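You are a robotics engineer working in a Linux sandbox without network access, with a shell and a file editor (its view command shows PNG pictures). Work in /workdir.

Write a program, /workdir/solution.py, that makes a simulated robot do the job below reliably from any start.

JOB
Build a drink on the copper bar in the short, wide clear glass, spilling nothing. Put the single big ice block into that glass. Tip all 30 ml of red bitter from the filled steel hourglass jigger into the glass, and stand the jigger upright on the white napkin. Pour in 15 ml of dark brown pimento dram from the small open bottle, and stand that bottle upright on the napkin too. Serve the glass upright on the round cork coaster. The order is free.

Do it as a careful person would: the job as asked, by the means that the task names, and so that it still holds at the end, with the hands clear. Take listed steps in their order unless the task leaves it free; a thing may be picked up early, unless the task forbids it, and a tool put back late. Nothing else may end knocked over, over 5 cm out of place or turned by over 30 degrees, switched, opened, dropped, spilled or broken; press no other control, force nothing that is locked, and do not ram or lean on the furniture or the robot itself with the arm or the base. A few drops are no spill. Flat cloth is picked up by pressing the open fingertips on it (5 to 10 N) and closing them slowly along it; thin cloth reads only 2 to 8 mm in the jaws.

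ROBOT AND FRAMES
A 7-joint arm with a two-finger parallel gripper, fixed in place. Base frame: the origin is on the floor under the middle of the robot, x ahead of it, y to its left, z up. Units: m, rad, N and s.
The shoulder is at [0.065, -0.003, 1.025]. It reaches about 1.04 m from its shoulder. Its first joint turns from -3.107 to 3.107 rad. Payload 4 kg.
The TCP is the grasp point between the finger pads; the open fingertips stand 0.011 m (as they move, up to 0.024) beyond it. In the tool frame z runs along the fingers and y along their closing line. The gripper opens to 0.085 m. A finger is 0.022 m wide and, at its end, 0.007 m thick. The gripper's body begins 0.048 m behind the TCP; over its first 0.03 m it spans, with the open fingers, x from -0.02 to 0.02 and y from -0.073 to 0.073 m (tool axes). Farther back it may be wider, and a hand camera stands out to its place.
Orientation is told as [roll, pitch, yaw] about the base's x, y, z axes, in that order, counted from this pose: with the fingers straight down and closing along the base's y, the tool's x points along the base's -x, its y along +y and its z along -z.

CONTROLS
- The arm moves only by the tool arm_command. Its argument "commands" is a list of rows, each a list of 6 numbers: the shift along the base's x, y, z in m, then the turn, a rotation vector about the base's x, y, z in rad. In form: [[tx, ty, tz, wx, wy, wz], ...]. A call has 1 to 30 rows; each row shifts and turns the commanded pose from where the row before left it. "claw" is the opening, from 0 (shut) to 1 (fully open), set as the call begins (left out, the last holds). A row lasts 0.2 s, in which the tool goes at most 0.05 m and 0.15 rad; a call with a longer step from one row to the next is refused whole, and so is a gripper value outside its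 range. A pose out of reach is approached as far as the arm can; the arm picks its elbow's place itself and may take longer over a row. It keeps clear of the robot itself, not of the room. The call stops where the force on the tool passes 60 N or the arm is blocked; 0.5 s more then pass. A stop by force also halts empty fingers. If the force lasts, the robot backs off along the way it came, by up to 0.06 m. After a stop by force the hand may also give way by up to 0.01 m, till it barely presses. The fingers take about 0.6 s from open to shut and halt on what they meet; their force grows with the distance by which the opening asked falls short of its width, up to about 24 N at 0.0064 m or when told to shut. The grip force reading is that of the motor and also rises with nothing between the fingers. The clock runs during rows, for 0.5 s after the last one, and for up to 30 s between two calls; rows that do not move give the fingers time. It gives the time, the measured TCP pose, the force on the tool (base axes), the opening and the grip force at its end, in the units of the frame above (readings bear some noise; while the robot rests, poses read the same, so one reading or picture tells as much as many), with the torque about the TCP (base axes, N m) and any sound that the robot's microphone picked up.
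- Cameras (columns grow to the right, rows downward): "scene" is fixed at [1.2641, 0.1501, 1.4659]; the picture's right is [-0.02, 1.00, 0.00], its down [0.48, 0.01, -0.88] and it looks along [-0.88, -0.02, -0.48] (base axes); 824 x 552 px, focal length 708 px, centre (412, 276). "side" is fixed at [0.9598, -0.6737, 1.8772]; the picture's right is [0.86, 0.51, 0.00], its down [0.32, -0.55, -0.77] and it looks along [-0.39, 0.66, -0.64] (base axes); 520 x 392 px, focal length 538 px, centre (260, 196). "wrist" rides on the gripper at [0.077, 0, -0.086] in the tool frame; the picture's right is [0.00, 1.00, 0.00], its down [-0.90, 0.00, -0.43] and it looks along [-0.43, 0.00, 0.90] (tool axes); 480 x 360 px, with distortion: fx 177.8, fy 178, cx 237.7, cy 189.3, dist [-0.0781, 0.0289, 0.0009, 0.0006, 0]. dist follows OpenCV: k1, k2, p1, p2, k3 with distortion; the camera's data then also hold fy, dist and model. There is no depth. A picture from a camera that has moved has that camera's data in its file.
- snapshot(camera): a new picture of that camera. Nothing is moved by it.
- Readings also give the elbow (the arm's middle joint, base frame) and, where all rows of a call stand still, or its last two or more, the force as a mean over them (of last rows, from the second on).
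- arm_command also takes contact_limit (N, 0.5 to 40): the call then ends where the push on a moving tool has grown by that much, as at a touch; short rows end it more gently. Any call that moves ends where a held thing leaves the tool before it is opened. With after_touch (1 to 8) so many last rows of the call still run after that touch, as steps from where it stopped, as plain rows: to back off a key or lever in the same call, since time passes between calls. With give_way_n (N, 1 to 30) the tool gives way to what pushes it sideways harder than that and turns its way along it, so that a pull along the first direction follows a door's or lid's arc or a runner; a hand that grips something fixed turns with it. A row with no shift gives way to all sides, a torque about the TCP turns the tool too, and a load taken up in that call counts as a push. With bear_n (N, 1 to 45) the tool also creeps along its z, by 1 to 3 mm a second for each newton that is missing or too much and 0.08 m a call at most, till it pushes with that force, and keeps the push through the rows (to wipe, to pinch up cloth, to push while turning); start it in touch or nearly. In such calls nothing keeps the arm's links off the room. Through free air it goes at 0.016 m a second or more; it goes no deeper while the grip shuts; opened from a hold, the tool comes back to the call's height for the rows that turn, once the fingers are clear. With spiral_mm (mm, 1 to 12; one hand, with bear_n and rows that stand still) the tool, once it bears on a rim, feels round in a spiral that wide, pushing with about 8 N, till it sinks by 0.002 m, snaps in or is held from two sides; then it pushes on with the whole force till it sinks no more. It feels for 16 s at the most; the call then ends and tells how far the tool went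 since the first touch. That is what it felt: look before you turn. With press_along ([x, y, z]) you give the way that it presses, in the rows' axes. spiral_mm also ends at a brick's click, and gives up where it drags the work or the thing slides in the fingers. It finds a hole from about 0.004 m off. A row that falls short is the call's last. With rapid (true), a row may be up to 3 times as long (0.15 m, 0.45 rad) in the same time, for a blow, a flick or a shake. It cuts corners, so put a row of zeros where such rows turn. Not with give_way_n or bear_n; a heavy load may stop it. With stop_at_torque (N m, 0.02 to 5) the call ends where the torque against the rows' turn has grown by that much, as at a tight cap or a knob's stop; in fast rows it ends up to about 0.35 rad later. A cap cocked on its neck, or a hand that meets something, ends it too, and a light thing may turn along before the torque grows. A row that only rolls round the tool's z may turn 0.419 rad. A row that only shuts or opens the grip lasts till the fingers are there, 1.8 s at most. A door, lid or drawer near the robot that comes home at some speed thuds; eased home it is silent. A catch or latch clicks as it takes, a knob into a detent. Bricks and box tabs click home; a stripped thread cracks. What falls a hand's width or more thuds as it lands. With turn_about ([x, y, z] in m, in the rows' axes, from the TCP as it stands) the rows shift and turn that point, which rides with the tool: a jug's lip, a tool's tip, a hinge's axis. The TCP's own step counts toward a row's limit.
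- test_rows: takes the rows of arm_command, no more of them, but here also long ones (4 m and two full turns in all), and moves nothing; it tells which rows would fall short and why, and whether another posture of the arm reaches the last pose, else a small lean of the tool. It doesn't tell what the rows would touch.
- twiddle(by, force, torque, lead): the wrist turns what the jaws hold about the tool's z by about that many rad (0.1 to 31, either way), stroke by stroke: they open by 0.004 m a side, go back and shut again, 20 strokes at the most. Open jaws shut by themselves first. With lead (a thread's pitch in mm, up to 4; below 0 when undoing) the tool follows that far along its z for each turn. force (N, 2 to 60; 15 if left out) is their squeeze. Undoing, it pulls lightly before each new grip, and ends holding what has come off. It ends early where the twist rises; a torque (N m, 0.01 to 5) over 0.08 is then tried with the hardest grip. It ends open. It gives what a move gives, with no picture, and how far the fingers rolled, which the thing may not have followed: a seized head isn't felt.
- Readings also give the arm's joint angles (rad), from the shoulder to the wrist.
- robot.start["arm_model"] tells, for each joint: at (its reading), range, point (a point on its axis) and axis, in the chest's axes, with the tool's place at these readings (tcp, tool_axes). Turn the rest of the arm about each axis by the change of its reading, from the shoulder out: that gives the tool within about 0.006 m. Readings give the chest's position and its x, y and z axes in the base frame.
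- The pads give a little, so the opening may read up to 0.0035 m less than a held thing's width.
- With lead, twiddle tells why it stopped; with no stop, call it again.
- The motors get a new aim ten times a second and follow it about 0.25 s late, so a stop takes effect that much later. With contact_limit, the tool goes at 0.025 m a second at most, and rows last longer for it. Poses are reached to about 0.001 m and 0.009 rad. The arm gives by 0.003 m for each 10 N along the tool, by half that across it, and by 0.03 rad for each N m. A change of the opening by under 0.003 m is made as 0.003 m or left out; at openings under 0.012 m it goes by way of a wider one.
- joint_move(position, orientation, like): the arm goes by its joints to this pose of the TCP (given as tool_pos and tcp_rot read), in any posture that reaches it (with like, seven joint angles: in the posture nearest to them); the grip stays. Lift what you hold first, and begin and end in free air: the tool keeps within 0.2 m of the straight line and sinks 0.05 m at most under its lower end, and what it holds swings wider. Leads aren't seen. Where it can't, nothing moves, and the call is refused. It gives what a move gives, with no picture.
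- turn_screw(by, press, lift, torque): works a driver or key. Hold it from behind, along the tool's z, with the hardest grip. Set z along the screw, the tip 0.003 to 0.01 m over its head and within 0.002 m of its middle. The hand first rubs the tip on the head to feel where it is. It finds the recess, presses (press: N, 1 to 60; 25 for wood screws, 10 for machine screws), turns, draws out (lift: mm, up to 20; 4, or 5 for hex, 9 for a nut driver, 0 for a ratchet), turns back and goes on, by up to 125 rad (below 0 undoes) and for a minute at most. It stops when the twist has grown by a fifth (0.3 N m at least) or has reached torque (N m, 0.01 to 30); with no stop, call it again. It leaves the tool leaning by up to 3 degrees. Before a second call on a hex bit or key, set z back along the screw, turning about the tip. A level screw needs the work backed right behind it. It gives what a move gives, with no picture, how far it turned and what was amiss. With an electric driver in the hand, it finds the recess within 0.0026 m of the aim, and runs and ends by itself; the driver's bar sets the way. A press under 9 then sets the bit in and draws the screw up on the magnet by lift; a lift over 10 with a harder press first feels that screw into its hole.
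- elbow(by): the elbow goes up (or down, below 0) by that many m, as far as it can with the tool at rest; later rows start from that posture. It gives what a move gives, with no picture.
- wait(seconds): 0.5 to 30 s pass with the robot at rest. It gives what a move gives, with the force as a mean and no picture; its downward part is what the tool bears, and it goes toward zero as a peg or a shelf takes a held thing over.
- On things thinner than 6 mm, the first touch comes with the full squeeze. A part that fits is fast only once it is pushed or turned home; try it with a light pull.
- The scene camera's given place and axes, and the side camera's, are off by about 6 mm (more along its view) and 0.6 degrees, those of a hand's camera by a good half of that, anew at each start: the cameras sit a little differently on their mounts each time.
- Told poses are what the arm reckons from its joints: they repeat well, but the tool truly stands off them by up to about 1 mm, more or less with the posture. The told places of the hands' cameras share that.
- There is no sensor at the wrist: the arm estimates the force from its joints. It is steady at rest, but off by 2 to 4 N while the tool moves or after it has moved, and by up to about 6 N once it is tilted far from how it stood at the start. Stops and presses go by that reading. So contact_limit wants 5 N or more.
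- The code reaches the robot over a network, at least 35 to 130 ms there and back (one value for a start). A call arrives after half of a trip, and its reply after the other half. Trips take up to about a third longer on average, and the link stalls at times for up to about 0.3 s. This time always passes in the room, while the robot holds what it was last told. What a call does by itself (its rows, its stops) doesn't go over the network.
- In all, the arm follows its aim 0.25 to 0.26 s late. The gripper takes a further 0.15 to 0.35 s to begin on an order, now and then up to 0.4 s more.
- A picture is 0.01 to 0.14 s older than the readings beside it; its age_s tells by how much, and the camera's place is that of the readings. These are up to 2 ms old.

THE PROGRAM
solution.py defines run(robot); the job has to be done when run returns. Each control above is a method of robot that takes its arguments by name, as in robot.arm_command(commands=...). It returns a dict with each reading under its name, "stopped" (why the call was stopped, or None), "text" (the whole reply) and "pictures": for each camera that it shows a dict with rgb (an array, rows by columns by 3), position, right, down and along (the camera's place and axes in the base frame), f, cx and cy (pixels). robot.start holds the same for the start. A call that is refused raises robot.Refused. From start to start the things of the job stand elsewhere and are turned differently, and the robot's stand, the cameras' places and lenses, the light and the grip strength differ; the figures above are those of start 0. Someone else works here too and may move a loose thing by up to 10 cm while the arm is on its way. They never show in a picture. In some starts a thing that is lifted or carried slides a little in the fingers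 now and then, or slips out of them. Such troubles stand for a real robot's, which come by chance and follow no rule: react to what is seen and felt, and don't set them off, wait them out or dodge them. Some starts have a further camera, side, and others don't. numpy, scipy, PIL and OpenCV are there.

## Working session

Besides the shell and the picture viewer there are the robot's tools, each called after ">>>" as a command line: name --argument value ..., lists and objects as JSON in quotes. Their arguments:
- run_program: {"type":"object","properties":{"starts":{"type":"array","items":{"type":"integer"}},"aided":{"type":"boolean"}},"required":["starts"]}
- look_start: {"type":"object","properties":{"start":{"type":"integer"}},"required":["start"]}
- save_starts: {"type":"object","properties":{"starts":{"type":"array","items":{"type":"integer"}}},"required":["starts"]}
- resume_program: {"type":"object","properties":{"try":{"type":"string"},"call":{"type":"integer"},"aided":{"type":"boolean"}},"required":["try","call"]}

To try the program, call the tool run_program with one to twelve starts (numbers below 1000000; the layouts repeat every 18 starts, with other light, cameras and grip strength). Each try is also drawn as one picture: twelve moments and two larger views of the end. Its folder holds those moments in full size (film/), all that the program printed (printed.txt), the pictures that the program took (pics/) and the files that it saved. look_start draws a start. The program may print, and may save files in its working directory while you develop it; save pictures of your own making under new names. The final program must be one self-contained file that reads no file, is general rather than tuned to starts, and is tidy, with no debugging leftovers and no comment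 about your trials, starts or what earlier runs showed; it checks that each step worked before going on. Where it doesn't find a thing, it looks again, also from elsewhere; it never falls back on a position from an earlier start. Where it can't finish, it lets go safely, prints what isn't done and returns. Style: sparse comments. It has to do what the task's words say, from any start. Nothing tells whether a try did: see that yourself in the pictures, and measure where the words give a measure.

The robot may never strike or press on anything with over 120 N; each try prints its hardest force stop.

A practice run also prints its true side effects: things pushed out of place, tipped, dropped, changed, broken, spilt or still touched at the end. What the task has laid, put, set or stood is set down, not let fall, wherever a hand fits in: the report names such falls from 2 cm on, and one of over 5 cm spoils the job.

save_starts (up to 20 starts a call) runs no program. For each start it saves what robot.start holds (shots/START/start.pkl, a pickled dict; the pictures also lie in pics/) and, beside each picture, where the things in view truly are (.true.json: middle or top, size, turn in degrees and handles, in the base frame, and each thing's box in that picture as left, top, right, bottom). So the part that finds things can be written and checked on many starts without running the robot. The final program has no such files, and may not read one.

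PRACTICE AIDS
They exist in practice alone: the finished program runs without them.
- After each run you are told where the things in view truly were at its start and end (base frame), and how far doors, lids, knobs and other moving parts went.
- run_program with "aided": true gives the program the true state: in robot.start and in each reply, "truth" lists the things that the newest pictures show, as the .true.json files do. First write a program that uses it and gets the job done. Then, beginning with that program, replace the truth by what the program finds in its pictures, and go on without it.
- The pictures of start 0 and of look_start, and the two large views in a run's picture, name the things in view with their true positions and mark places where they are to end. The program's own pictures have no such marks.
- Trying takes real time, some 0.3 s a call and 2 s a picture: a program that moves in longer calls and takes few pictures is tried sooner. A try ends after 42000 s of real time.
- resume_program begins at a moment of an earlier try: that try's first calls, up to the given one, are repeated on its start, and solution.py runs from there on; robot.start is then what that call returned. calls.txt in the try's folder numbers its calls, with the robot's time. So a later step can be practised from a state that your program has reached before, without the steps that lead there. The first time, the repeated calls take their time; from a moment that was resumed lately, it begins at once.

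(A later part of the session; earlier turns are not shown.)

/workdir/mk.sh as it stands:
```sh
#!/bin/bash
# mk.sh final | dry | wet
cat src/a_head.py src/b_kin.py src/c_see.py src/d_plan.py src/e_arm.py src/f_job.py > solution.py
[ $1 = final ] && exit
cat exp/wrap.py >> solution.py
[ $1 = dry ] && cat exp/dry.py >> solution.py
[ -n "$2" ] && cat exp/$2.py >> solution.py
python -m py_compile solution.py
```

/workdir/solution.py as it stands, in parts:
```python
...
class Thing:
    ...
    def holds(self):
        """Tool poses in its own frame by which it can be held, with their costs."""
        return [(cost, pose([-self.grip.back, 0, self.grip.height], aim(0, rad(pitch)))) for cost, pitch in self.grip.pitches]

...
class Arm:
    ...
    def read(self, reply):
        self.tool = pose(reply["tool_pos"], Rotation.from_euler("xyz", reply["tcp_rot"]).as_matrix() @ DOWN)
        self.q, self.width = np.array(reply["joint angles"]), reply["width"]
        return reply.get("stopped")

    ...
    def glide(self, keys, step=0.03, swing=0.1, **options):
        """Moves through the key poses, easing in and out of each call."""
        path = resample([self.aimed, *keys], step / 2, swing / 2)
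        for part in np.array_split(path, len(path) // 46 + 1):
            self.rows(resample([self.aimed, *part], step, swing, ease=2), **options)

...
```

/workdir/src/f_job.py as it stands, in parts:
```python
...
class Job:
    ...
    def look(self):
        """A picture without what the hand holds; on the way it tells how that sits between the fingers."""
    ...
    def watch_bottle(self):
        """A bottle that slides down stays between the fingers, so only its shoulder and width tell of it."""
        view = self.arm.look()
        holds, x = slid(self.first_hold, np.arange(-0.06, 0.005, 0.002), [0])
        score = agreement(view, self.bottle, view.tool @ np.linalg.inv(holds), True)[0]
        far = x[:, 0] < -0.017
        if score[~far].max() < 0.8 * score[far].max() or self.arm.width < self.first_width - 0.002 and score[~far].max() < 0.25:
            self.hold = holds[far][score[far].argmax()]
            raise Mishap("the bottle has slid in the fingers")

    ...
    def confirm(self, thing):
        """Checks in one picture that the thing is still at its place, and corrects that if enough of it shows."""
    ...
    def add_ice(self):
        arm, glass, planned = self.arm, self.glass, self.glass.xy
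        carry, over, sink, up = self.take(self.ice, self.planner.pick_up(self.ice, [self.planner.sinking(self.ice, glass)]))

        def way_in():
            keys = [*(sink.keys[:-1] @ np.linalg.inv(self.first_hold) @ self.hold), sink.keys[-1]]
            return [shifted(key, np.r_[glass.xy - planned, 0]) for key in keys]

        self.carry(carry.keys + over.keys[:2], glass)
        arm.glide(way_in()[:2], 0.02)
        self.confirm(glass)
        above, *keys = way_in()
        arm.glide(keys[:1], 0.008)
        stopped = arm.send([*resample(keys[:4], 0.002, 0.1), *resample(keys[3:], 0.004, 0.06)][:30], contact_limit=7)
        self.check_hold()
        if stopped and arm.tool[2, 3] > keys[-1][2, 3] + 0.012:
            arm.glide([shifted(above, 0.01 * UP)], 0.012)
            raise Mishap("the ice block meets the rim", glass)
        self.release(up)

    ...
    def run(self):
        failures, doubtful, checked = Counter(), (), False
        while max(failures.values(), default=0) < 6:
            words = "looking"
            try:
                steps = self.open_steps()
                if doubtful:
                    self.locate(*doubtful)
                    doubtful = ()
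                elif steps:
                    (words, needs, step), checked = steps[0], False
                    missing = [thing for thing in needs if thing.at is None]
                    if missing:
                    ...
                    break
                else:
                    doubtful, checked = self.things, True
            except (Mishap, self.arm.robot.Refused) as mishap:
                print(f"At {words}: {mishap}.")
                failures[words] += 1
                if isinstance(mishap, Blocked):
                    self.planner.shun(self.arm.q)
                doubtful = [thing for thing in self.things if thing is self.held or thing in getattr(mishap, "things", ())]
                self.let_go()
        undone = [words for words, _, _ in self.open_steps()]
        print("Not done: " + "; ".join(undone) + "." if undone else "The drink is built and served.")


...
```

```bash
cd /workdir && cat src/b_kin.py src/c_see.py; cat exp/wrap.py
```

```text
# ---------------------------------------------------------------- poses and kinematics

def turn(vector):
    return Rotation.from_rotvec(vector).as_matrix()


def pose(position, axes=np.eye(3)):
    T = np.eye(4)
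    T[:3, :3], T[:3, 3] = axes, position
    return T


def heading(az):
    return np.array([np.cos(az), np.sin(az), 0.0])


def aim(az, pitch):
    """Tool axes with the fingers pitched up from straight down towards az, the camera on top."""
    return turn(az * UP) @ turn([0, -pitch, 0]) @ np.diag([1.0, -1.0, -1.0])


def shifted(T, shift):
    return pose(T[:3, 3] + shift, T[:3, :3])


def place(T, points):
    return points @ np.swapaxes(T[..., :3, :3], -1, -2) + T[..., None, :3, 3]


def difference(A, B):
    """Shift and rotation vector that lead from poses A to poses B."""
    R = B[..., :3, :3] @ np.swapaxes(A[..., :3, :3], -1, -2)
    spin = Rotation.from_matrix(R.reshape(-1, 3, 3)).as_rotvec().reshape(R.shape[:-1])
    return np.concatenate([B[..., :3, 3] - A[..., :3, 3], spin], -1)


def resample(keys, step, swing, ease=0, parts=1):
    """Poses along the polyline of key poses, at most step and swing apart, eased in and out."""
    keys = np.asarray(keys)
    d = difference(keys[:-1], keys[1:])
    cost = np.maximum(np.maximum(norm(d[:, :3], axis=1) / step, norm(d[:, 3:], axis=1) / swing), 1e-6)
    marks = np.r_[0, np.cumsum(cost)]
    n = int(marks[-1] + ease) + parts
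    k = np.arange(n) + 0.5
    speed = np.minimum(1, np.minimum(k, n - k) / max(ease, 1e-6))
    at = np.cumsum(speed) / speed.sum() * marks[-1]
    i = np.clip(np.searchsorted(marks, at) - 1, 0, len(d) - 1)
    part = d[i] * ((at - marks[i]) / cost[i])[:, None]
    out = keys[i].copy()
    out[:, :3, 3] += part[:, :3]
    out[:, :3, :3] = turn(part[:, 3:]) @ out[:, :3, :3]
    return out


class Chain:
    """The arm's kinematics, for many postures at once."""

    def __init__(self, start):
        model, chest = start["arm_model"], np.array(start["chest position"])
        self.zero, self.limits = np.array(model["at"]), np.array(model["range"])
        self.points = np.array(model["point"]) + chest
        self.axes = np.array(model["axis"]) / norm(model["axis"], axis=1)[:, None]
        self.tool = pose(model["tcp"] + chest, Rotation.from_matrix(np.array(model["tool_axes"]).T).as_matrix())
        self.wrist = place(np.linalg.inv(self.tool), self.points[5:6])[0]
        self.skew = np.cross(np.eye(3), self.axes[:, None, :])

    def forward(self, q):
        """Tool poses, and a point and the axis of each joint."""
        n = len(q)
        R, t = np.broadcast_to(np.eye(3), (n, 3, 3)), np.zeros((n, 3))
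        points, axes = np.empty((n, 7, 3)), np.empty((n, 7, 3))
        for i, K in enumerate(self.skew):
            points[:, i], axes[:, i] = R @ self.points[i] + t, R @ self.axes[i]
            a = (q[:, i] - self.zero[i])[:, None, None]
            R = R @ (np.eye(3) + np.sin(a) * K + (1 - np.cos(a)) * (K @ K))
            t = points[:, i] - R @ self.points[i]
        T = np.zeros((n, 4, 4))
        T[:, :3, :3], T[:, :3, 3], T[:, 3, 3] = R, t, 1
        return T @ self.tool, points, axes

    def approach(self, q, goals, steps):
        """Least joint motion towards the goals, as the arm itself chooses it; also what is left over."""
        for _ in range(steps):
            T, points, axes = self.forward(q)
            miss = difference(T, goals)
            J = np.concatenate([np.cross(axes, T[:, None, :3, 3] - points), axes], -1)
            dq = (J @ np.linalg.solve(np.swapaxes(J, 1, 2) @ J + 1e-5 * np.eye(6), miss[..., None]))[..., 0]
            q = q + dq / np.maximum(1, np.abs(dq).max(1, keepdims=True) / 0.5)
        return q, np.abs(miss).max(1)

    def slack(self, q):
        return np.minimum(q - self.limits[:, 0], self.limits[:, 1] - q).min(-1)

    def follow(self, q, paths):
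        """Joint paths along tool paths, and how well each keeps off limits and singularities (rad)."""
        n = max(len(p) for p in paths)
        goals = np.array([np.concatenate([p, np.repeat(p[-1:], n - len(p), 0)]) for p in paths])
        Q, good = [], np.full(len(q), np.inf)
        for k in range(n):
            new, miss = self.approach(q, goals[:, k], 4)
            jump = np.abs(new - q).max(1)
            good = np.minimum(good, np.where(miss < 2e-3, np.minimum(self.slack(new), 0.55 - jump), -1))
            q = new
            Q.append(q)
        return np.stack(Q, 1), good

    def postures(self, goals):
        """Elbow-up postures for each goal pose, as (index of the goal, joint angles)."""
        seeds = np.array([[j1, 0.3, j3, 1.6, 0, j6, 0] for j6 in (1.0, -1.0)
                          for j1, j3 in ((0, 0), (0.5, 0.6), (-0.5, -0.6), (0.8, 0), (-0.8, 0))])
        index = np.repeat(np.arange(len(goals)), len(seeds))
        goals = np.asarray(goals)[index]
        q = np.tile(seeds, (len(index) // len(seeds), 1))
        wrist = place(goals, self.wrist[None])[:, 0]
        q[:, 0] += np.arctan2(wrist[:, 1], np.maximum(wrist[:, 0] - self.points[0, 0], 0.1))
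        q, miss = self.approach(q, goals, 25)
        q = (q + np.pi) % (2 * np.pi) - np.pi
        ok = (miss < 1e-3) & (self.slack(q) > 0.04) & (self.forward(q)[1][:, 3, 2] > self.points[1, 2] + 0.2)
        return index[ok], q[ok]


# ---------------------------------------------------------------- pictures

BAR = 0.945
GLASS_FLOOR = 0.012
CELL = 0.0025


def sample(image, uv):
    flat = np.clip(uv, -99, 9999).astype(np.float32).reshape(-1, uv.shape[-2], 2)
    parts = [cv2.remap(image, flat[i:i + 30000], None, cv2.INTER_LINEAR) for i in range(0, len(flat), 30000)]
    return np.concatenate(parts).reshape(uv.shape[:-1] + image.shape[2:])


def lattice(*axes):
    return np.stack(np.meshgrid(*axes, indexing="ij"), -1).reshape(-1, len(axes))


def span(reach, step):
    return step * np.arange(-round(reach / step), round(reach / step) + 1)


def mounted(change):
    return pose(change[:3], turn(change[3:6]))


class Lens:
    """The wrist camera: its optics and its place on the tool."""

    def __init__(self, picture, tool):
        self.K = np.array([[picture["f"], 0, picture["cx"] - 0.5],
                           [0, picture.get("fy", picture["f"]), picture["cy"] - 0.5], [0, 0, 1]])
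        self.dist = np.array(picture.get("dist", np.zeros(5)), float)
        axes = np.array([picture["right"], picture["down"], picture["along"]]).T
        self.mount = np.linalg.inv(tool) @ pose(picture["position"], Rotation.from_matrix(axes).as_matrix())
        rows, columns = picture["rgb"].shape[:2]
        pixels = lattice(np.arange(rows), np.arange(columns))[:, None, ::-1].astype(np.float32)
        flat = cv2.undistortPointsIter(pixels, self.K, self.dist, None, None, (3, 30, 1e-6))
        self.rays = np.dstack([flat.reshape(rows, columns, 2), np.ones((rows, columns))])

    def pixels(self, points):
        x, y = np.moveaxis(points[..., :2] / np.maximum(points[..., 2:], 1e-3), -1, 0)
        k1, k2, p1, p2, k3 = self.dist
        r = x * x + y * y
        gain = 1 + r * (k1 + r * (k2 + r * k3))
        bent = [x * gain + 2 * p1 * x * y + p2 * (r + 2 * x * x), y * gain + p1 * (r + 2 * y * y) + 2 * p2 * x * y]
        return np.stack(bent, -1) * np.diag(self.K)[:2] + self.K[:2, 2]

    @functools.lru_cache(8)
    def past_hand(self, opening):
        """Mask of the pixels that the gripper leaves free."""
        rays, eye = self.rays @ self.mount[:3, :3].T, self.mount[:3, 3]
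        free = np.ones(rays.shape[:2], bool)
        for x in np.linspace(-0.014, 0.016, 7):
            hit = eye + rays * (x - eye[0]) / np.minimum(rays[..., :1], -1e-6)
            out, z = np.abs(hit[..., 1]) - opening / 2, hit[..., 2]
            finger = (out > np.minimum(0, z + 0.022) - 0.004) & (out < 0.014 - np.minimum(0, z + 0.012))
            free &= ~(finger & (z < 0.016 + 0.15 * (0.085 - opening)) | (z < -0.045))
        free[:3] = False
        return ndimage.binary_erosion(free, iterations=2)


class View:
    """A wrist picture, with the direction of its edges and of its thin dark lines as doubled angles."""

    def __init__(self, lens, rgb, tool, opening):
        self.lens, self.rgb, self.tool = lens, rgb, tool
        self.free = lens.past_hand(round(opening, 3)).astype(np.float32)
        self.fields = {}

    @property
    def camera(self):
        return self.tool @ self.lens.mount

    def project(self, points):
        camera = self.camera
        return self.lens.pixels((points - camera[:3, 3]) @ camera[:3, :3])

    def hide(self, thing, at):
        """Leaves out the pixels that a thing covers."""
        around = np.exp(2j * np.pi * np.arange(24) / 24)
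        rings = [self.project(place(at, np.c_[around.real * (r + 0.003), around.imag * (r + 0.003), np.full(24, z)]))
                 for z, r in thing.girth]
        for pair in zip(rings, rings[1:]):
            cv2.fillConvexPoly(self.free, cv2.convexHull(np.clip(np.concatenate(pair), -2000, 2000).astype(np.int32)), 0)
        self.fields = {}

    def tone(self):
        return np.log(self.rgb + np.float32(20))

    def field(self, lines):
        if (lines, False) not in self.fields:
            if lines:
                grey = self.tone().mean(-1)
                xx, yy, xy = (ndimage.gaussian_filter(grey, 1.1, order) for order in ((0, 2), (2, 0), (1, 1)))
                across = xx - yy + 2j * xy
                depth = np.clip(xx + yy, 0, np.abs(across))
                across *= depth ** 2 / (depth ** 2 + 0.012 ** 2) / (np.abs(across) + 1e-9)
            else:
                slope = (cv2.Sobel(self.tone(), -1, 1, 0) + 1j * cv2.Sobel(self.tone(), -1, 0, 1)) / 8
                power = ndimage.gaussian_filter((np.abs(slope) ** 2).mean(-1), 0.7)
                across = ndimage.gaussian_filter((slope ** 2).mean(-1), 0.7) / (power + 0.035 ** 2)
            self.fields[lines, False] = np.dstack([-across.real, -across.imag, np.ones_like(self.free)]) * self.free[..., None]
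        return self.fields[lines, False]

    def level_field(self, lines):
        """The field in the directions of a level plane, weighted in favour of steep sight."""
        if (lines, True) not in self.fields:
            field, rays = self.field(lines), self.lens.rays @ self.camera[:3, :3].T
            del self.fields[lines, False]
            ground = (rays[..., 0] + 1j * rays[..., 1]) / np.maximum(-rays[..., 2], 1e-3)
            along = np.sqrt(field[..., 0] + 1j * field[..., 1])
            level = np.gradient(ground, axis=1) * along.real + np.gradient(ground, axis=0) * along.imag
            weight = field[..., 2] * (np.abs(ground) < 2) / (1 + np.abs(ground) ** 2)
            level = (level * np.abs(along) / (np.abs(level) + 1e-12)) ** 2 * weight
            self.fields[lines, True] = np.dstack([level.real, level.imag, weight]).astype(np.float32)
        return self.fields[lines, True]

    def on_plane(self, image, corner, shape, z):
        camera = self.camera
        x, y, z = np.r_[corner, z] - camera[:3, 3]
        to_camera = camera[:3, :3].T @ [[0, CELL, x], [CELL, 0, y], [0, 0, min(z, -0.01)]]
        maps = cv2.initUndistortRectifyMap(self.lens.K, self.lens.dist, np.linalg.inv(to_camera), np.eye(3),
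                                           shape[::-1], cv2.CV_32FC1)
        return cv2.remap(image, *maps, cv2.INTER_LINEAR)

    def colour(self, points):
        """Median colour at those of the points that are in sight, or None."""
        uv = self.project(points)
        seen = sample(self.free, uv) > 0.99
        return np.median(sample(self.rgb, uv)[seen], 0) if seen.mean() > 0.5 else None


class Thing:
    """A thing of the job: radius over height (half the side, if square) and the pose of its foot."""

    def __init__(self, name, profile, least, rim=None, square=False, lines=False, sides=False, grip=None, spout=None):
        self.name, self.profile, self.least = name, np.array(profile) / 1000, least
        self.height, self.radius = self.profile[-1, 0], self.profile[:, 1].max()
        self.girth = self.profile * [1, 1.35 if square else 1]
        self.rim = rim / 1000 if rim else self.profile[-1, 1]
        self.square, self.lines, self.sides, self.grip, self.spout = square, lines, sides, grip, spout
        self.at, self.doubted = None, []

    @property
    def xy(self):
        return self.at[:2, 3]

    def posts(self, at):
        """Upright cylinders that enclose it at a pose, as rows of x, y, radius and top."""
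        z, r = self.girth.T
        return np.c_[np.tile(at[:2, 3], (len(z) - 1, 1)), np.maximum(r[1:], r[:-1]), z[1:] + at[2, 3]]

    def explains(self, rims):
        """Which of the level circles lie within it, or just above it."""
        inside = norm(rims[:, 1:3] - self.xy, axis=1) + rims[:, 3] < self.girth[:, 1].max() + 0.02
        return inside & (BAR + rims[:, 4] < self.at[2, 3] + self.height + 0.04)

    def holds(self):
        """Tool poses in its own frame by which it can be held, with their costs."""
        return [(cost, pose([-self.grip.back, 0, self.grip.height], aim(0, rad(pitch)))) for cost, pitch in self.grip.pitches]

    def yaws(self, at, count):
        """Turns about its axis after which it can be held in the same way, the hand not facing the robot."""
        count = 4 if self.square else count
        yaws = 2 * np.pi * np.arange(count) / count
        facing = np.cos(yaws + np.arctan2(at[1, 0], at[0, 0]) - outward(at[:2, 3]))
        return yaws[facing > (-0.55 if self.grip.pitches[0][1] > 30 else -2)]

    def top_edge(self, count=48):
        """Points of the top's outline and their tangents, as complex numbers."""
        if not self.square:
            out = np.exp(2j * np.pi * np.arange(count) / count)
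            return out * self.rim, out * 1j
        out = np.repeat([1, 1j, -1, -1j], count // 4)
        return out * self.rim * (1 + 1j * np.tile(np.linspace(-0.75, 0.75, count // 4), 4)), out * 1j

    def flanks(self, eye):
        """Lines of the silhouette below the top, for eyes in its own frame."""
        z = np.linspace(0.3, 0.98, 36) * self.height
        r = np.interp(z, *self.profile.T)
        facing = (r + np.gradient(r, z) * (eye[..., 2] - z)) / norm(eye[..., :2], axis=-1)
        towards, aside = np.arctan2(eye[..., 1], eye[..., 0]), np.arccos(np.clip(facing, -0.95, 0.95))
        return [np.stack(np.broadcast_arrays(r * np.cos(a), r * np.sin(a), z), -1) for a in (towards + aside, towards - aside)]

    def outline(self, poses, eye, sides):
        """Points and tangents of the top's edge, and of the silhouette, for each of the poses."""
        top, along = self.top_edge()
        points = np.tile(np.c_[top.real, top.imag, np.full(len(top), self.height)], (len(poses), 1, 1))
        tangents = np.tile(np.c_[along.real, along.imag, np.zeros(len(top))], (len(poses), 1, 1))
        if sides and self.sides:
            for flank in self.flanks(place(np.linalg.inv(poses), eye[None])):
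                points = np.concatenate([points, flank], 1)
                tangents = np.concatenate([tangents, np.gradient(flank, axis=1)], 1)
        return place(poses, points), tangents @ np.swapaxes(poses[:, :3, :3], 1, 2)


def drawn(view, thing, poses, sides):
    """Pixels of the thing's outline in a view, and its unit directions as complex numbers."""
    points, tangents = thing.outline(poses, view.camera[:3, 3], sides)
    uv = view.project(points)
    along = (view.project(points + 1e-3 * tangents) - uv) @ [1, 1j]
    return uv, along / (np.abs(along) + 1e-12)


def agreement(view, thing, poses, sides=False):
    """For each pose, how well the picture's edges run along the thing's outline, and the part in sight."""
    uv, along = drawn(view, thing, poses, sides)
    found = sample(view.field(thing.lines), uv)
    seen = found[..., 2].mean(1)
    fit = ((found[..., 0] - 1j * found[..., 1]) * along ** 2).real.mean(1)
    return fit / np.maximum(seen, 0.4), seen


def edges_near(view, thing, uv, along, reach):
    """The strongest edge across each point of an outline, and whether there is one."""
    steps = span(reach + 1.5, 0.5)
    across = np.stack([-along.imag, along.real], -1)
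    scan = uv[:, None] + steps[:, None] * across[:, None]
    tone = sample(view.tone(), scan)
    if thing.lines:
        strength = 3 * ndimage.gaussian_filter(tone.mean(-1), (0.8, 1.8), (0, 2), mode="nearest")
    else:
        strength = norm(ndimage.gaussian_filter(tone, (0.5, 1.2, 0), (0, 1, 0), mode="nearest"), axis=-1)
    k = np.argmax((strength * np.exp(-0.5 * (steps / reach) ** 2))[:, 2:-2], 1) + 2
    before, peak, after = (strength[np.arange(len(k)), k + i] for i in (-1, 0, 1))
    good = (peak >= np.maximum(np.maximum(before, after), 0.02)) & (sample(view.free, scan).min(1) > 0.99)
    offset = steps[k] + (before - after) / np.minimum(before + after - 2 * peak, -1e-9) / 4 * good
    return uv + offset[:, None] * across, across * good[:, None]


def settle(sights, draw, spread, reaches):
    """Parameters, about zero within spread, for which the drawn outlines lie on the pictures' edges."""
    x = np.zeros(len(spread))
    for reach in reaches:
        found = [edges_near(view, thing, uv[0], along[0], reach) for (view, thing), (uv, along) in zip(sights, draw(x))]
        edge, across = (np.concatenate(part) for part in zip(*found))

        def miss(x):
            return ((np.concatenate([uv[0] for uv, _ in draw(x)]) - edge) * across).sum(1)

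        base = miss(x)
        J = np.array([(miss(x + 0.01 * step) - base) / 0.01 for step in np.diag(spread)]).T
        step = np.zeros(len(x))
        for scale in np.linspace(reach, 0.6, 8):
            weight = 0.7 / (1 + ((base + J @ step) / scale) ** 2)
            step = -np.linalg.solve(J.T * weight @ J + np.eye(len(x)), J.T * weight @ base + x / spread)
        x = x + step * spread
    return x


def nudged(T, x):
    """T shifted on the level by x[:2] and turned about its own place by x[2]; x may be many."""
    x = np.atleast_2d(x)
    out = np.tile(T, (len(x), 1, 1))
    out[:, :2, 3] += x[:, :2]
    out[:, :3, :3] = turn(x[:, 2:3] * UP) @ T[:3, :3]
    return out


def slid(hold, slides, turns):
    """Holds after the thing has slid along its axis and turned between the pads, and those two amounts."""
    x = lattice(slides, turns)
    at = np.tile(np.linalg.inv(hold), (len(x), 1, 1))
    at[:, :3, 3] += x[:, :1] * at[0, :3, 2]
    at[:, :3] = turn(x[:, 1:] * [0, 1, 0]) @ at[:, :3]
    return np.linalg.inv(at), x


def refined(views, thing, at, sides=False):
    def draw(x):
        return [drawn(view, thing, nudged(at, x), sides) for view in views]

    return nudged(at, settle([(view, thing) for view in views], draw, np.array([0.01, 0.01, 0.2]), (3, 2)))[0]


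def calibrate(lens, views, things):
    """Corrects the camera's mount so that flat things lie at one place in all views."""
    mount = lens.mount
    sights = [(view, thing) for thing in things for view in views
              if agreement(view, thing, thing.at[None])[1][0] > 0.5 and norm(thing.xy - view.camera[:2, 3]) < 0.5]
    rims = [thing.rim for thing in things]

    def draw(x):
        lens.mount = mount @ mounted(x)
        own = dict(zip(things, x[6:].reshape(-1, 4)))
        for thing, rim in zip(things, rims):
            thing.rim = rim + own[thing][3]
        return [drawn(view, thing, nudged(thing.at, own[thing]), False) for view, thing in sights]

    x = settle(sights, draw, np.r_[[0.004] * 3, [0.005] * 3, [0.01, 0.01, 0.2, 0.001] * len(things)], (6, 4, 2, 2))
    draw(x)
    for thing, own in zip(things, x[6:].reshape(-1, 4)):
        thing.at = nudged(thing.at, own)[0]


class Patch:
    """A rectangle of the bar, in which level outlines are sought in many views at once."""

    def __init__(self, low, high):
        self.corner = np.array(low)
        self.shape = tuple(fft.next_fast_len(int(n)) for n in (np.array(high) - low) / CELL)

    def spectrum(self, views, z, lines=False, doubt=1.5):
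        total = sum(view.on_plane(view.level_field(lines), self.corner, self.shape, z) for view in views)
        return fft.fft2((total[..., 0] + 1j * total[..., 1]) / (total[..., 2] + doubt))

    def stencil(self, points, tangents):
        fx, fy = (-2j * np.pi * fft.fftfreq(n, CELL)[:, None] for n in self.shape)
        kernel = (np.exp(-fx * points.real) * np.conj(tangents) ** 2) @ np.exp(-fy * points.imag).T
        return (kernel / len(points)).astype(np.complex64)

    def peaks(self, score, least):
        """Local maxima over the patch and any axes before it, the best first."""
        index = np.argwhere((score == ndimage.maximum_filter(score, 9)) & (score > least))
        index = index[np.argsort(-score[tuple(index.T)])]
        return [(tuple(i), self.corner + CELL * i[-2:]) for i in index]

    def candidates(self, views, thing, foot, doubt=1.5):
        """Likely poses of a thing that stands at the height foot, with their scores, the best first."""
        spectrum = self.spectrum(views, foot + thing.height, thing.lines, doubt)
        yaws = rad(np.arange(0, 90, 2 if thing.rim > 0.05 else 6)) if thing.square else [0]
        points, tangents = thing.top_edge(96)
        scores = np.array([fft.ifft2(spectrum * self.stencil(points * spin, tangents * spin)).real
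                           for spin in np.exp(1j * np.array(yaws))])
        best, yaw = scores.max(0), scores.argmax(0)
        return [(best[i], pose(np.r_[xy, foot], turn(yaws[yaw[i]] * UP))) for i, xy in self.peaks(best, 0.08)[:8]]

    def rims(self, views):
        """Level circles above the bar, as rows of score, x, y, radius and height."""
        heights, radii = np.arange(0.03, 0.35, 0.006), np.r_[0.012:0.052:0.002, 0.052:0.096:0.003]
        out = np.exp(2j * np.pi * np.arange(96) / 96)
        stencils = [self.stencil(out * r, out * 1j) * np.float32(min(1, r / 0.03) ** 0.3) for r in radii]
        best, size = [], []
        for h in heights:
            spectrum = self.spectrum(views, BAR + h, doubt=2.5)
            scores = np.array([fft.ifft2(spectrum * s).real for s in stencils[:len(radii) if h < 0.11 else 20]])
            best.append(scores.max(0))
            size.append(scores.argmax(0).astype(np.uint8))
        best, size = np.array(best), np.array(size)
        return np.array([[best[i], *xy, radii[size[i]], heights[i[0]]] for i, xy in self.peaks(best, 0.1)])




# ================================================================ development wrapper
import builtins, pickle, time, traceback, os
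np.set_printoptions(precision=3, suppress=True, linewidth=200)
_log = open('log.txt', 'w'); T0 = time.time(); TR = {}; CUR = {'t': 0, 'n': 0}; KEEP = []
NAMES = {'glass': 'rocks glass', 'jigger': 'jigger', 'bottle': 'pimento dram bottle', 'ice block': 'ice block', 'coaster': 'coaster', 'napkin': 'folded napkin'}
def log(*a): builtins.print('[%d %.1f %d]' % (CUR['n'], CUR['t'], time.time() - T0), *a, file=_log, flush=True)
def print(*a): log('PRINT', *a); builtins.print(*a)
class Spy:
    def __init__(s, robot): s.robot = robot; s.start = robot.start; s.Refused = robot.Refused; s.note(s.start)
    def note(s, r):
        CUR['t'] = r.get('t', CUR['t']); job = CUR.get('job')
        for t in r.get('truth') or []:
            if 'centre' in t and [u['name'] for u in r['truth'] if 'centre' in u].count(t['name']) == 1 and t['name'] not in ('ice cube', 'dropper cap') and 'dropper' not in t['name']:
                old = TR.get(t['name'])
                if old and norm(np.array(old['centre']) - t['centre']) > 0.004 and not (job and job.held and NAMES[job.held.name] == t['name']):
                    log('TRUTH moved', t['name'], old['centre'], '->', t['centre'], 'tilt', t.get('tilt'), 'last seen', old['when'], 'tcp', job.arm.tool[:3, 3] if job else None)
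                TR[t['name']] = dict(t, when=CUR['t'], n=CUR['n'])
        extra = [l for l in r.get('text', '').split('\n') if 'sound' in l.lower() or 'heard' in l.lower()]
        if r.get('stopped') or extra: log('STOP', (r.get('stopped') or '').replace('the force on the tool changed by as much as was asked', 'touch')[:70].split(';')[0], extra, r.get('tool_pos'), r.get('force'), r.get('width'))
    def __getattr__(s, name):
        def call(**k):
            CUR['n'] += 1
            try: r = getattr(s.robot, name)(**k)
            except s.Refused as e: log('REFUSED', name, e, np.round(k.get('like', 0), 2), CUR['job'].arm.q.round(2)); raise
            s.note(r); return r
        return call
def err(th):
    t = TR.get(NAMES[th.name])
    if th.at is None: return th.name[:3] + ' None'
    return th.name[:3] + ' %s' % (np.round((th.xy - t['centre'][:2]) * 1e3, 1) if t else th.xy)
def patch(cls, name):
    def deco(f):
        old = getattr(cls, name); setattr(cls, name, lambda self, *a, **k: f(old, self, *a, **k))
    return deco
def keep(job, view, tag):
    KEEP.append(dict(rgb=cv2.imencode('.png', view.rgb)[1], tool=view.tool, width=job.arm.width, tag=tag, n=CUR['n'], t=CUR['t'], mount=job.arm.lens.mount, held=job.held and job.held.name, hold=job.hold,
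                     at={t.name: t.at for t in job.things}, truth={k: TR[k] for k in NAMES.values() if k in TR}))
@patch(Job, 'look')
def _(old, job):
    v = CUR['view'] = old(job); keep(job, v, 'look'); th = job.held; t = th and TR.get(NAMES[th.name])
    if t and t['n'] == CUR['n']:
        at = job.arm.tool @ np.linalg.inv(job.hold); d = place(np.linalg.inv(at), np.array([t['centre']]))[0] - [0, 0, th.height / 2]
        dt = t['tilt'] - np.degrees(np.arccos(min(1, at[2, 2])))
        if norm(d) > 0.003 or abs(dt) > 2: log('INHAND', th.name, np.round(d * 1e3, 1), 'dtilt %.0f' % dt, 'w', job.arm.width)
    return v
@patch(Job, 'confirm')
def _(old, job, th, *a):
    e0, at = err(th), th.at
    try: return old(job, th, *a)
    finally:
        KEEP[-1]['tag'] = 'confirm ' + th.name
        sc, seen = agreement(CUR['view'], th, nudged(at, lattice(span(.006, .001), span(.006, .001), rad(span(4 * th.square, 1)))), True)
        log('confirm %s %.2f seen %.2f' % (th.name, sc.max(), seen[sc.argmax()]), e0[4:], '->', err(th)[4:], 'held' if job.held else '', 'z %.3f' % (job.arm.tool[2, 3] - BAR))
@patch(Job, 'tint')
def _(old, job):
    c = old(job); KEEP[-1]['tag'] = 'covered'; log('covered %.2f tint %.2f at %.1f' % (c[1], c[0], np.degrees(np.arccos((job.arm.aimed @ np.linalg.inv(job.hold))[2, 2])))); return c
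@patch(Job, 'inspect')
def _(old, job, *a):
    c = old(job, *a); log('INSPECT %.3f flow %.1f' % (c, job.flow_tilt)); return c
@patch(Job, 'bitter_left')
def _(old, job):
    job.look(); KEEP[-1]['tag'] = 'bitter'; c = old(job); i = job.arm.tool @ np.linalg.inv(job.hold); log('bitter %.2f' % redness(CUR['raw'].colour(disc(i, 0.004, 0.1) + 0.008 * i[:3, 0])), c); return c
@patch(Job, 'survey')
def _(old, job): old(job); log('survey', *[err(t) for t in job.things], len(job.planner.clutter)); pickle.dump((job.planner.clutter, {t.name: t.at for t in job.things}), open('survey.pkl', 'wb'))
@patch(Job, 'seek')
def _(old, job, th, views, patch_):
    old(job, th, views, patch_)
    if len(views) < 22 or th.grip:
        C = patch_.candidates(views, th, th.at[2, 3] if th.at is not None else BAR)
        log('seek', err(th), len(views), ['%.2f*%.2f' % (s, job.likeness(th, a, views)) for s, a in C[:3]])
@patch(Planner, 'pick_up')
def _(old, pl, th, stages):
    t0 = time.time(); r = old(pl, th, stages); log('PLAN', th.name, r and '%.2f' % r.cost, r and [round(leg_risk([l]), 2) for l in r.legs], r and r.first, '%.1fs' % (time.time() - t0)); CUR['route'] = r; return r
@patch(Job, 'take')
def _(old, job, th, *st):
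    r = old(job, th, *st); log('took', th.name, job.arm.width); return r
@patch(Job, 'lower')
def _(old, job, goal):
    try: return old(job, goal)
    finally: log('lowered to %.1f' % ((job.arm.tool[2, 3] - goal[2, 3]) * 1e3), 'w', job.arm.width)
@patch(Job, 'release')
def _(old, job, *a):
    log('release', job.held.name, 'z %.3f' % (job.arm.tool[2, 3] - BAR)); old(job, *a)
@patch(Job, 'plan_on')
def _(old, job, st, *a):
    r = old(job, st, *a); log('plan_on', a, r and [round(leg_risk([l]), 2) for l in r], 'turn %.1f' % np.degrees(difference(job.first_hold, job.hold)[4])); return r
@patch(Arm, 'look')
def _(old, arm):
    v = CUR['raw'] = old(arm); return v
@patch(Job, 'watch_bottle')
def _(old, job):
    try: old(job)
    finally:
        v = CUR['raw']; keep(job, v, 'watch'); holds, x = slid(job.first_hold, np.arange(-0.06, 0.005, 0.002), [0]); far = x[:, 0] < -0.017
        sc = agreement(v, job.bottle, v.tool @ np.linalg.inv(holds), True)[0]; t = TR.get(NAMES['bottle'])
        d = t and (place(np.linalg.inv(v.tool @ np.linalg.inv(job.first_hold)), np.array([t['centre']]))[0, 2] - 0.095) * 1e3
        log('watch %.2f far %.2f at %d dw %.1f true %s' % (sc[~far].max(), sc[far].max(), x[sc.argmax(), 0] * 1e3, (job.arm.width - job.first_width) * 1e3, d and round(d)))
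def run(robot):
    try:
        job = CUR['job'] = Job(Spy(robot)); job.run()
    except Exception: log(traceback.format_exc()); raise
    finally: pickle.dump(KEEP, open('keep.pkl', 'wb')); log('END')
```

```bash
cd /workdir && for f in runs/02[3-5]_start*/log.txt; do grep -A4 "took ice" $f | grep "confirm glass" | awk -v f=$f '{print f, $0}' | cut -c1-150; done | head -80
```

```text
runs/023_start4/log.txt [182 288.4 2739] confirm glass 0.58 seen 1.00 [0.6 1.6] -> [1.8 0.6] held z 0.179
runs/023_start4/log.txt [184 290.5 2783] confirm glass 0.64 seen 0.39 [1.8 0.6] -> [1.8 0.6] held z 0.178
runs/024_start33/log.txt [213 306.4 378] confirm glass 0.66 seen 1.00 [-2.6 -1.8] -> [-1.3 -1.1] held z 0.183
runs/024_start33/log.txt [215 308.3 381] confirm glass 0.90 seen 0.48 [-1.3 -1.1] -> [-1.3 -1.1] held z 0.183
runs/024_start37/log.txt [144 210.1 268] confirm glass 0.63 seen 1.00 [-1.6 -0.6] -> [-0.5 -0.6] held z 0.183
runs/024_start37/log.txt [146 211.9 272] confirm glass 0.92 seen 0.44 [-0.5 -0.6] -> [-0.5 -0.6] held z 0.182
runs/024_start37/log.txt [152 223.7 286] confirm glass 0.68 seen 1.00 [-0.5 -0.6] -> [-1.4 -0.3] held z 0.182
runs/024_start37/log.txt [280 423.3 538] confirm glass 0.69 seen 1.00 [-1.6  0.1] -> [-1.1  0.3] held z 0.182
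runs/024_start37/log.txt [282 425.2 541] confirm glass 0.93 seen 0.46 [-1.1  0.3] -> [-1.1  0.3] held z 0.182
runs/024_start38/log.txt [140 206.0 275] confirm glass 0.70 seen 1.00 [-0.6 -0.1] -> [-1.  -0.9] held z 0.182
runs/024_start38/log.txt [142 208.0 278] confirm glass 0.90 seen 0.48 [-1.  -0.9] -> [-1.  -0.9] held z 0.182
runs/024_start38/log.txt [148 219.8 294] confirm glass 0.72 seen 1.00 [ 0.  -2.9] -> [-0.8 -1.4] held z 0.182
runs/024_start38/log.txt [261 390.9 501] confirm glass 0.44 seen 1.00 [-1.3 -1.1] -> [-2.4  1.2] held z 0.176
runs/024_start38/log.txt [263 392.8 503] confirm glass 0.79 seen 0.48 [-2.4  1.2] -> [-2.4  1.2] held z 0.177
runs/024_start39/log.txt [149 220.1 281] confirm glass 0.71 seen 1.00 [-0.2 -0.4] -> [ 0.4 -0. ] held z 0.183
runs/024_start39/log.txt [151 222.0 283] confirm glass 0.94 seen 0.45 [ 0.4 -0. ] -> [ 0.4 -0. ] held z 0.183
runs/024_start39/log.txt [213 312.3 382] confirm glass 0.69 seen 1.00 [-0.8 -0.5] -> [-0.  -0.5] held z 0.183
runs/024_start39/log.txt [215 314.1 385] confirm glass 0.91 seen 0.46 [-0.  -0.5] -> [-0.  -0.5] held z 0.183
runs/024_start4/log.txt [173 241.6 299] confirm glass 0.60 seen 1.00 [-0.4  0.8] -> [1.4 1.3] held z 0.183
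runs/024_start4/log.txt [175 243.6 301] confirm glass 0.91 seen 0.42 [1.4 1.3] -> [1.4 1.3] held z 0.182
runs/024_start4/log.txt [181 255.4 318] confirm glass 0.66 seen 1.00 [2.4 1.3] -> [1.1 0.8] held z 0.182
runs/024_start41/log.txt [326 479.0 580] confirm glass 0.21 seen 0.86 [-11.1 -12.8] -> [-11.1 -12.8] held z 0.182
runs/024_start41/log.txt [328 480.9 583] confirm glass 0.16 seen 0.43 [-11.1 -12.8] -> [-11.1 -12.8] held z 0.182
runs/024_start42/log.txt [207 301.3 385] confirm glass 0.67 seen 1.00 [-1.5 -0.1] -> [-0.1  0. ] held z 0.183
runs/024_start42/log.txt [209 303.1 388] confirm glass 0.93 seen 0.46 [-0.1  0. ] -> [-0.1  0. ] held z 0.182
runs/024_start43/log.txt [144 210.4 266] confirm glass 0.71 seen 1.00 [0.3 0.7] -> [0.3 0.2] held z 0.183
runs/024_start43/log.txt [146 212.2 270] confirm glass 0.90 seen 0.45 [0.3 0.2] -> [0.3 0.2] held z 0.183
runs/024_start43/log.txt [152 223.8 285] confirm glass 0.73 seen 1.00 [0.3 0.2] -> [0.8 0.7] held z 0.182
runs/024_start43/log.txt [256 381.0 478] confirm glass 0.67 seen 1.00 [-0.  1.] -> [0.3 1.1] held z 0.183
runs/024_start43/log.txt [258 382.8 481] confirm glass 0.88 seen 0.46 [0.3 1.1] -> [0.3 1.1] held z 0.182
runs/024_start44/log.txt [150 210.0 284] confirm glass 0.62 seen 1.00 [-1.  -0.8] -> [-0.7  0.1] held z 0.183
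runs/024_start44/log.txt [152 211.8 287] confirm glass 0.87 seen 0.48 [-0.7  0.1] -> [-0.7  0.1] held z 0.183
runs/024_start44/log.txt [224 318.2 409] confirm glass 0.68 seen 1.00 [-0.7 -0.4] -> [-1.4 -0. ] held z 0.182
runs/024_start44/log.txt [226 320.0 412] confirm glass 0.88 seen 0.47 [-1.4 -0. ] -> [-1.4 -0. ] held z 0.182
runs/024_start46/log.txt [213 310.8 368] confirm glass 0.79 seen 1.00 [-0.8 -0.4] -> [-1.1  0.5] held z 0.183
runs/024_start46/log.txt [215 312.7 371] confirm glass 0.83 seen 0.49 [-1.1  0.5] -> [-1.1  0.5] held z 0.183
runs/025_start38/log.txt [140 207.9 343] confirm glass 0.77 seen 1.00 [-0.9  0.1] -> [-0.7 -0.7] held z 0.182
runs/025_start38/log.txt [142 210.4 348] confirm glass 0.57 seen 0.24 [-0.7 -0.7] -> [-0.7 -0.7] held z 0.161
runs/025_start39/log.txt [149 224.0 371] confirm glass 0.64 seen 1.00 [ 0.4 -0.9] -> [ 0.2 -0.7] held z 0.183
runs/025_start39/log.txt [151 226.5 375] confirm glass 0.16 seen 0.41 [ 0.2 -0.7] -> [ 0.2 -0.7] held z 0.160
runs/025_start39/log.txt [201 294.2 468] confirm glass 0.66 seen 1.00 [-0.6 -0.3] -> [ 0.5 -0.7] held z 0.184
runs/025_start39/log.txt [203 296.7 473] confirm glass 0.44 seen 0.22 [ 0.5 -0.7] -> [ 0.5 -0.7] held z 0.161
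runs/025_start44/log.txt [151 216.5 369] confirm glass 0.72 seen 1.00 [-0.5 -0.6] -> [-0.5 -0.3] held z 0.182
runs/025_start44/log.txt [153 218.9 373] confirm glass 0.33 seen 0.26 [-0.5 -0.3] -> [-0.5 -0.3] held z 0.161
```

```bash
cd /workdir && grep -v "REFUSED\|seek\|covered" runs/025_start50/log.txt | cut -c1-170 | sed -n 1,200p | tail -90
```

```text
[115 143.4 244] survey coa [-0.5  1.1] nap [-1.7  0.1] gla [-0.6  0.8] bot [0.4 1.1] jig [-0.7  1. ] ice [-1.2  0.8] 23
[115 143.4 259] PLAN glass 0.77 [0.19, 0.03, 0.12, 0.04, 0.19] [ 0.33   0.461 -0.015  0.819  0.007  1.861  0.157] 14.8s
[119 170.2 292] confirm glass 0.61 seen 1.00 [-0.6  0.8] -> [-0.9  0.3]  z 0.237
[121 171.7 295] confirm glass 0.66 seen 1.00 [-0.9  0.3] -> [-0.8  0.7]  z 0.184
[123 173.4 297] confirm glass 0.64 seen 1.00 [-0.8  0.7] -> [-1.3 -0.1]  z 0.110
[126 179.2 305] took glass 0.0753
[128 182.1 310] confirm coaster 0.51 seen 1.00 [-0.5  1.1] -> [-0.5  1.1] held z 0.101
[130 186.2 318] lowered to -0.1 w 0.0753
[130 186.2 318] release glass z 0.066
[134 191.9 328] confirm glass 0.77 seen 1.00 [-1.6 -0.9] -> [-1.6  0.1]  z 0.252
[134 191.9 333] PLAN bottle 1.36 [0.25, 0.01, 0.03, 0.05, 0.16, 0.01, 0.25] [-0.149  0.118  0.696  2.03  -1.674  1.101  2.074] 4.5s
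[138 204.1 345] confirm bottle 0.54 seen 0.77 [0.4 1.1] -> [-2.8  0.9]  z 0.264
[140 205.6 348] confirm bottle 0.71 seen 0.82 [-2.8  0.9] -> [-0.8 -0. ]  z 0.215
[142 207.3 351] confirm bottle 0.78 seen 0.98 [-0.8 -0. ] -> [-0.9 -0.3]  z 0.148
[145 214.3 359] took bottle 0.0784
[147 215.6 362] watch 0.54 far 0.06 at -1 dw 0.0 true 0
[149 217.2 366] watch 0.56 far 0.13 at -5 dw 0.0 true -1
[151 218.8 369] watch 0.59 far 0.08 at -5 dw 0.0 true 0
[153 220.2 373] watch 0.59 far 0.13 at -7 dw 0.0 true -1
[155 221.8 376] watch 0.63 far 0.02 at -5 dw 0.0 true -1
[157 223.1 379] watch 0.69 far 0.04 at -5 dw 0.0 true -1
[158 223.1 380] confirm glass 0.60 seen 1.00 [-1.6  0.1] -> [-2.2 -0.5] held z 0.122
[160 225.1 385] confirm glass 0.62 seen 1.00 [-2.2 -0.5] -> [-3.  -0.1] held z 0.121
[237 263.5 2416] INSPECT 0.220 flow 91.7
[250 276.7 3127] INSPECT 0.399 flow 91.7
[251 279.2 3203] plan_on () [0.16, 0.01, 0.25] turn 0.0
[253 281.6 3282] watch 0.65 far 0.07 at -5 dw 0.0 true -1
[255 282.9 3324] watch 0.62 far 0.04 at -5 dw 0.0 true -1
[257 284.4 3371] watch 0.62 far 0.10 at -7 dw 0.0 true -1
[259 285.9 3420] watch 0.62 far 0.18 at -5 dw -0.3 true -4
[261 287.4 3471] watch 0.61 far 0.14 at -11 dw -0.3 true -4
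[263 288.9 3522] watch 0.61 far 0.11 at -7 dw -0.3 true -4
[265 290.6 3577] watch 0.63 far 0.05 at -7 dw -0.3 true -4
[267 292.9 3651] watch 0.55 far 0.09 at -5 dw -0.3 true -4
[269 294.6 3705] watch 0.56 far 0.08 at -11 dw -0.3 true -4
[271 296.2 3761] watch 0.57 far 0.06 at -11 dw -0.3 true -4
[273 297.8 3811] watch 0.57 far 0.07 at -3 dw -0.3 true -5
[275 299.3 3860] watch 0.58 far 0.11 at -13 dw -0.3 true -14
[277 300.6 3904] watch 0.51 far 0.19 at -15 dw -0.3 true -16
[278 300.6 3909] INHAND bottle [  3.8  -1.1 -16.1] dtilt -1 w 0.0781
[278 300.6 3909] confirm napkin 0.98 seen 0.44 [-1.7  0.1] -> [-1.7  0.1] held z 0.116
[280 302.4 3969] watch 0.44 far 0.15 at -15 dw -0.3 true -16
[282 304.3 4029] watch 0.21 far 0.46 at -19 dw -0.3 true -20
[282 304.3 4029] PRINT At 15 ml of dram in the glass and its bottle on the napkin: the bottle has slid in the fingers.
[282 304.3 4029] plan_on () [0.05, 0.02, 0.08] turn -0.0
[284 306.0 4086] watch 0.16 far 0.47 at -19 dw -0.3 true -20
[284 306.0 4086] PRINT While putting back: the bottle has slid in the fingers.
[286 309.9 4204] TRUTH moved folded napkin [0.733, 0.381, 0.948] -> [0.729, 0.388, 0.948] tilt 0 last seen 307.3 tcp [0.789 0.268 1.067]
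[286 309.9 4204] STOP stopped in row 10: touch [] [0.7889, 0.2682, 1.0376] [1.4, 1.0, -3.4] 0.0781
[287 311.2 4245] STOP stopped in row 3: touch [] [0.7892, 0.268, 1.0372] [0.9, 0.9, -2.1] 0.0781
[287 311.2 4245] lowered to 24.2 w 0.0781
[287 311.2 4245] release bottle z 0.092
[288 313.6 4320] TRUTH moved folded napkin [0.729, 0.388, 0.948] -> [0.727, 0.392, 0.948] tilt 0 last seen 311.2 tcp [0.789 0.268 1.037]
[303 332.8 4880] PLAN bottle 0.80 [0.25, 0.0, 0.0, 0.01, 0.25] [-0.174  1.068 -0.404  0.507 -1.165  1.377  1.875] 2.7s
[307 343.1 5148] confirm bottle 0.46 seen 0.24 [-0.4 -0.1] -> [-0.4 -0.1]  z 0.281
[309 344.6 5180] confirm bottle 0.58 seen 0.76 [-0.4 -0.1] -> [ 1.1 -1.2]  z 0.224
[311 346.3 5213] confirm bottle 0.68 seen 0.99 [ 1.1 -1.2] -> [ 0.1 -0.9]  z 0.147
[314 353.4 5332] took bottle 0.0803
[316 354.6 5353] watch 0.54 far 0.01 at -5 dw 0.0 true 0
[317 354.6 5356] confirm napkin 0.77 seen 0.31 [  4.3 -10.9] -> [  4.3 -10.9] held z 0.068
[319 356.3 5378] watch 0.53 far 0.06 at -5 dw 0.0 true 1
[321 357.8 5397] watch 0.52 far 0.09 at -5 dw 0.0 true 1
[323 359.4 5419] watch 0.50 far 0.01 at -5 dw 0.0 true 0
[325 361.7 5447] watch 0.49 far 0.02 at 0 dw 0.0 true 1
[327 363.2 5466] watch 0.47 far 0.06 at -5 dw 0.0 true 1
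[329 364.8 5484] watch 0.50 far 0.07 at -5 dw 0.0 true 1
[331 366.1 5500] watch 0.52 far 0.05 at -5 dw 0.0 true 0
[332 366.1 5502] confirm napkin 0.00 seen 0.00 [  4.3 -10.9] -> [  4.3 -10.9] held z 0.110
[334 370.8 5556] STOP stopped in row 11: touch [] [0.7373, 0.436, 1.0187] [1.1, 1.9, -1.7] 0.0803
[334 370.8 5556] lowered to -0.3 w 0.0803
[334 370.8 5556] release bottle z 0.074
[338 378.1 5693] confirm bottle 0.56 seen 0.79 [-0.8 -0.5] -> [-2.1 -3.2]  z 0.262
[338 378.1 5693] DUMP
[338 378.1 5694] dump plan 0.2767634556704568 1.0471975511965976 15
[345 391.7 5894] glass grip 0.0753
[346 394.7 5923] TRUTH moved rocks glass [0.628, 0.033, 0.993] -> [0.709, 0.115, 1.295] tilt 70 last seen 391.7 tcp [0.627 0.032 1.011]
[346 394.7 5923] None
[347 397.7 5944] TRUTH moved rocks glass [0.709, 0.115, 1.295] -> [0.708, 0.114, 1.31] tilt 119 last seen 394.7 tcp [0.7   0.099 1.3  ]
[347 397.7 5944] None
[348 398.5 5946] None
[350 401.5 5952] END
```

```bash
cd /workdir && cp -r src src_025 && python - <<'EOF'
p='src/f_job.py'; s=open(p).read()
def rep(a,b):
    global s
    assert s.count(a)==1,(a,s.count(a)); s=s.replace(a,b)
rep("""            self.hold = holds[far][score[far].argmax()]
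""","""            self.hold = self.first_hold = holds[far][score[far].argmax()]
""")
rep("""        arm.glide(way_in()[:2], 0.02)
        self.confirm(glass)
""","""        arm.glide(way_in()[:1], 0.02)
        self.confirm(glass)
        arm.glide(way_in()[1:2], 0.02)
        self.look()
""")
rep("""            words = "looking"
""","""            words, needs = "looking", ()
""")
rep("""                doubtful = [thing for thing in self.things if thing is self.held or thing in getattr(mishap, "things", ())]
""","""                doubtful = [thing for thing in self.things if self.held and thing in needs or thing in getattr(mishap, "things", ())]
""")
open(p,'w').write(s)
EOF
./mk.sh final && python -m py_compile solution.py && python -m pyflakes solution.py 2>/dev/null; wc solution.py; cat exp/dry.py
```

```text
 1377  8483 70268 solution.py
def _dry_bitter(self, curve):
    self.bitter_left(); self.tilt(curve, 35, 0.07); self.confirm(self.glass); self.poured.add(self.jigger)
def _dry_dram(self, curve):
    self.tilt(curve, 45, 0.08); self.confirm(self.glass); self.tilt(curve, 62, 0.08); self.cork = np.median(self.floor_tones(), 0); self.tint(); self.poured.add(self.bottle)
Job.tip_bitter = _dry_bitter; Job.measure_dram = _dry_dram
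```

```bash
cd /workdir && ./mk.sh dry
```

```text
(no output)
```

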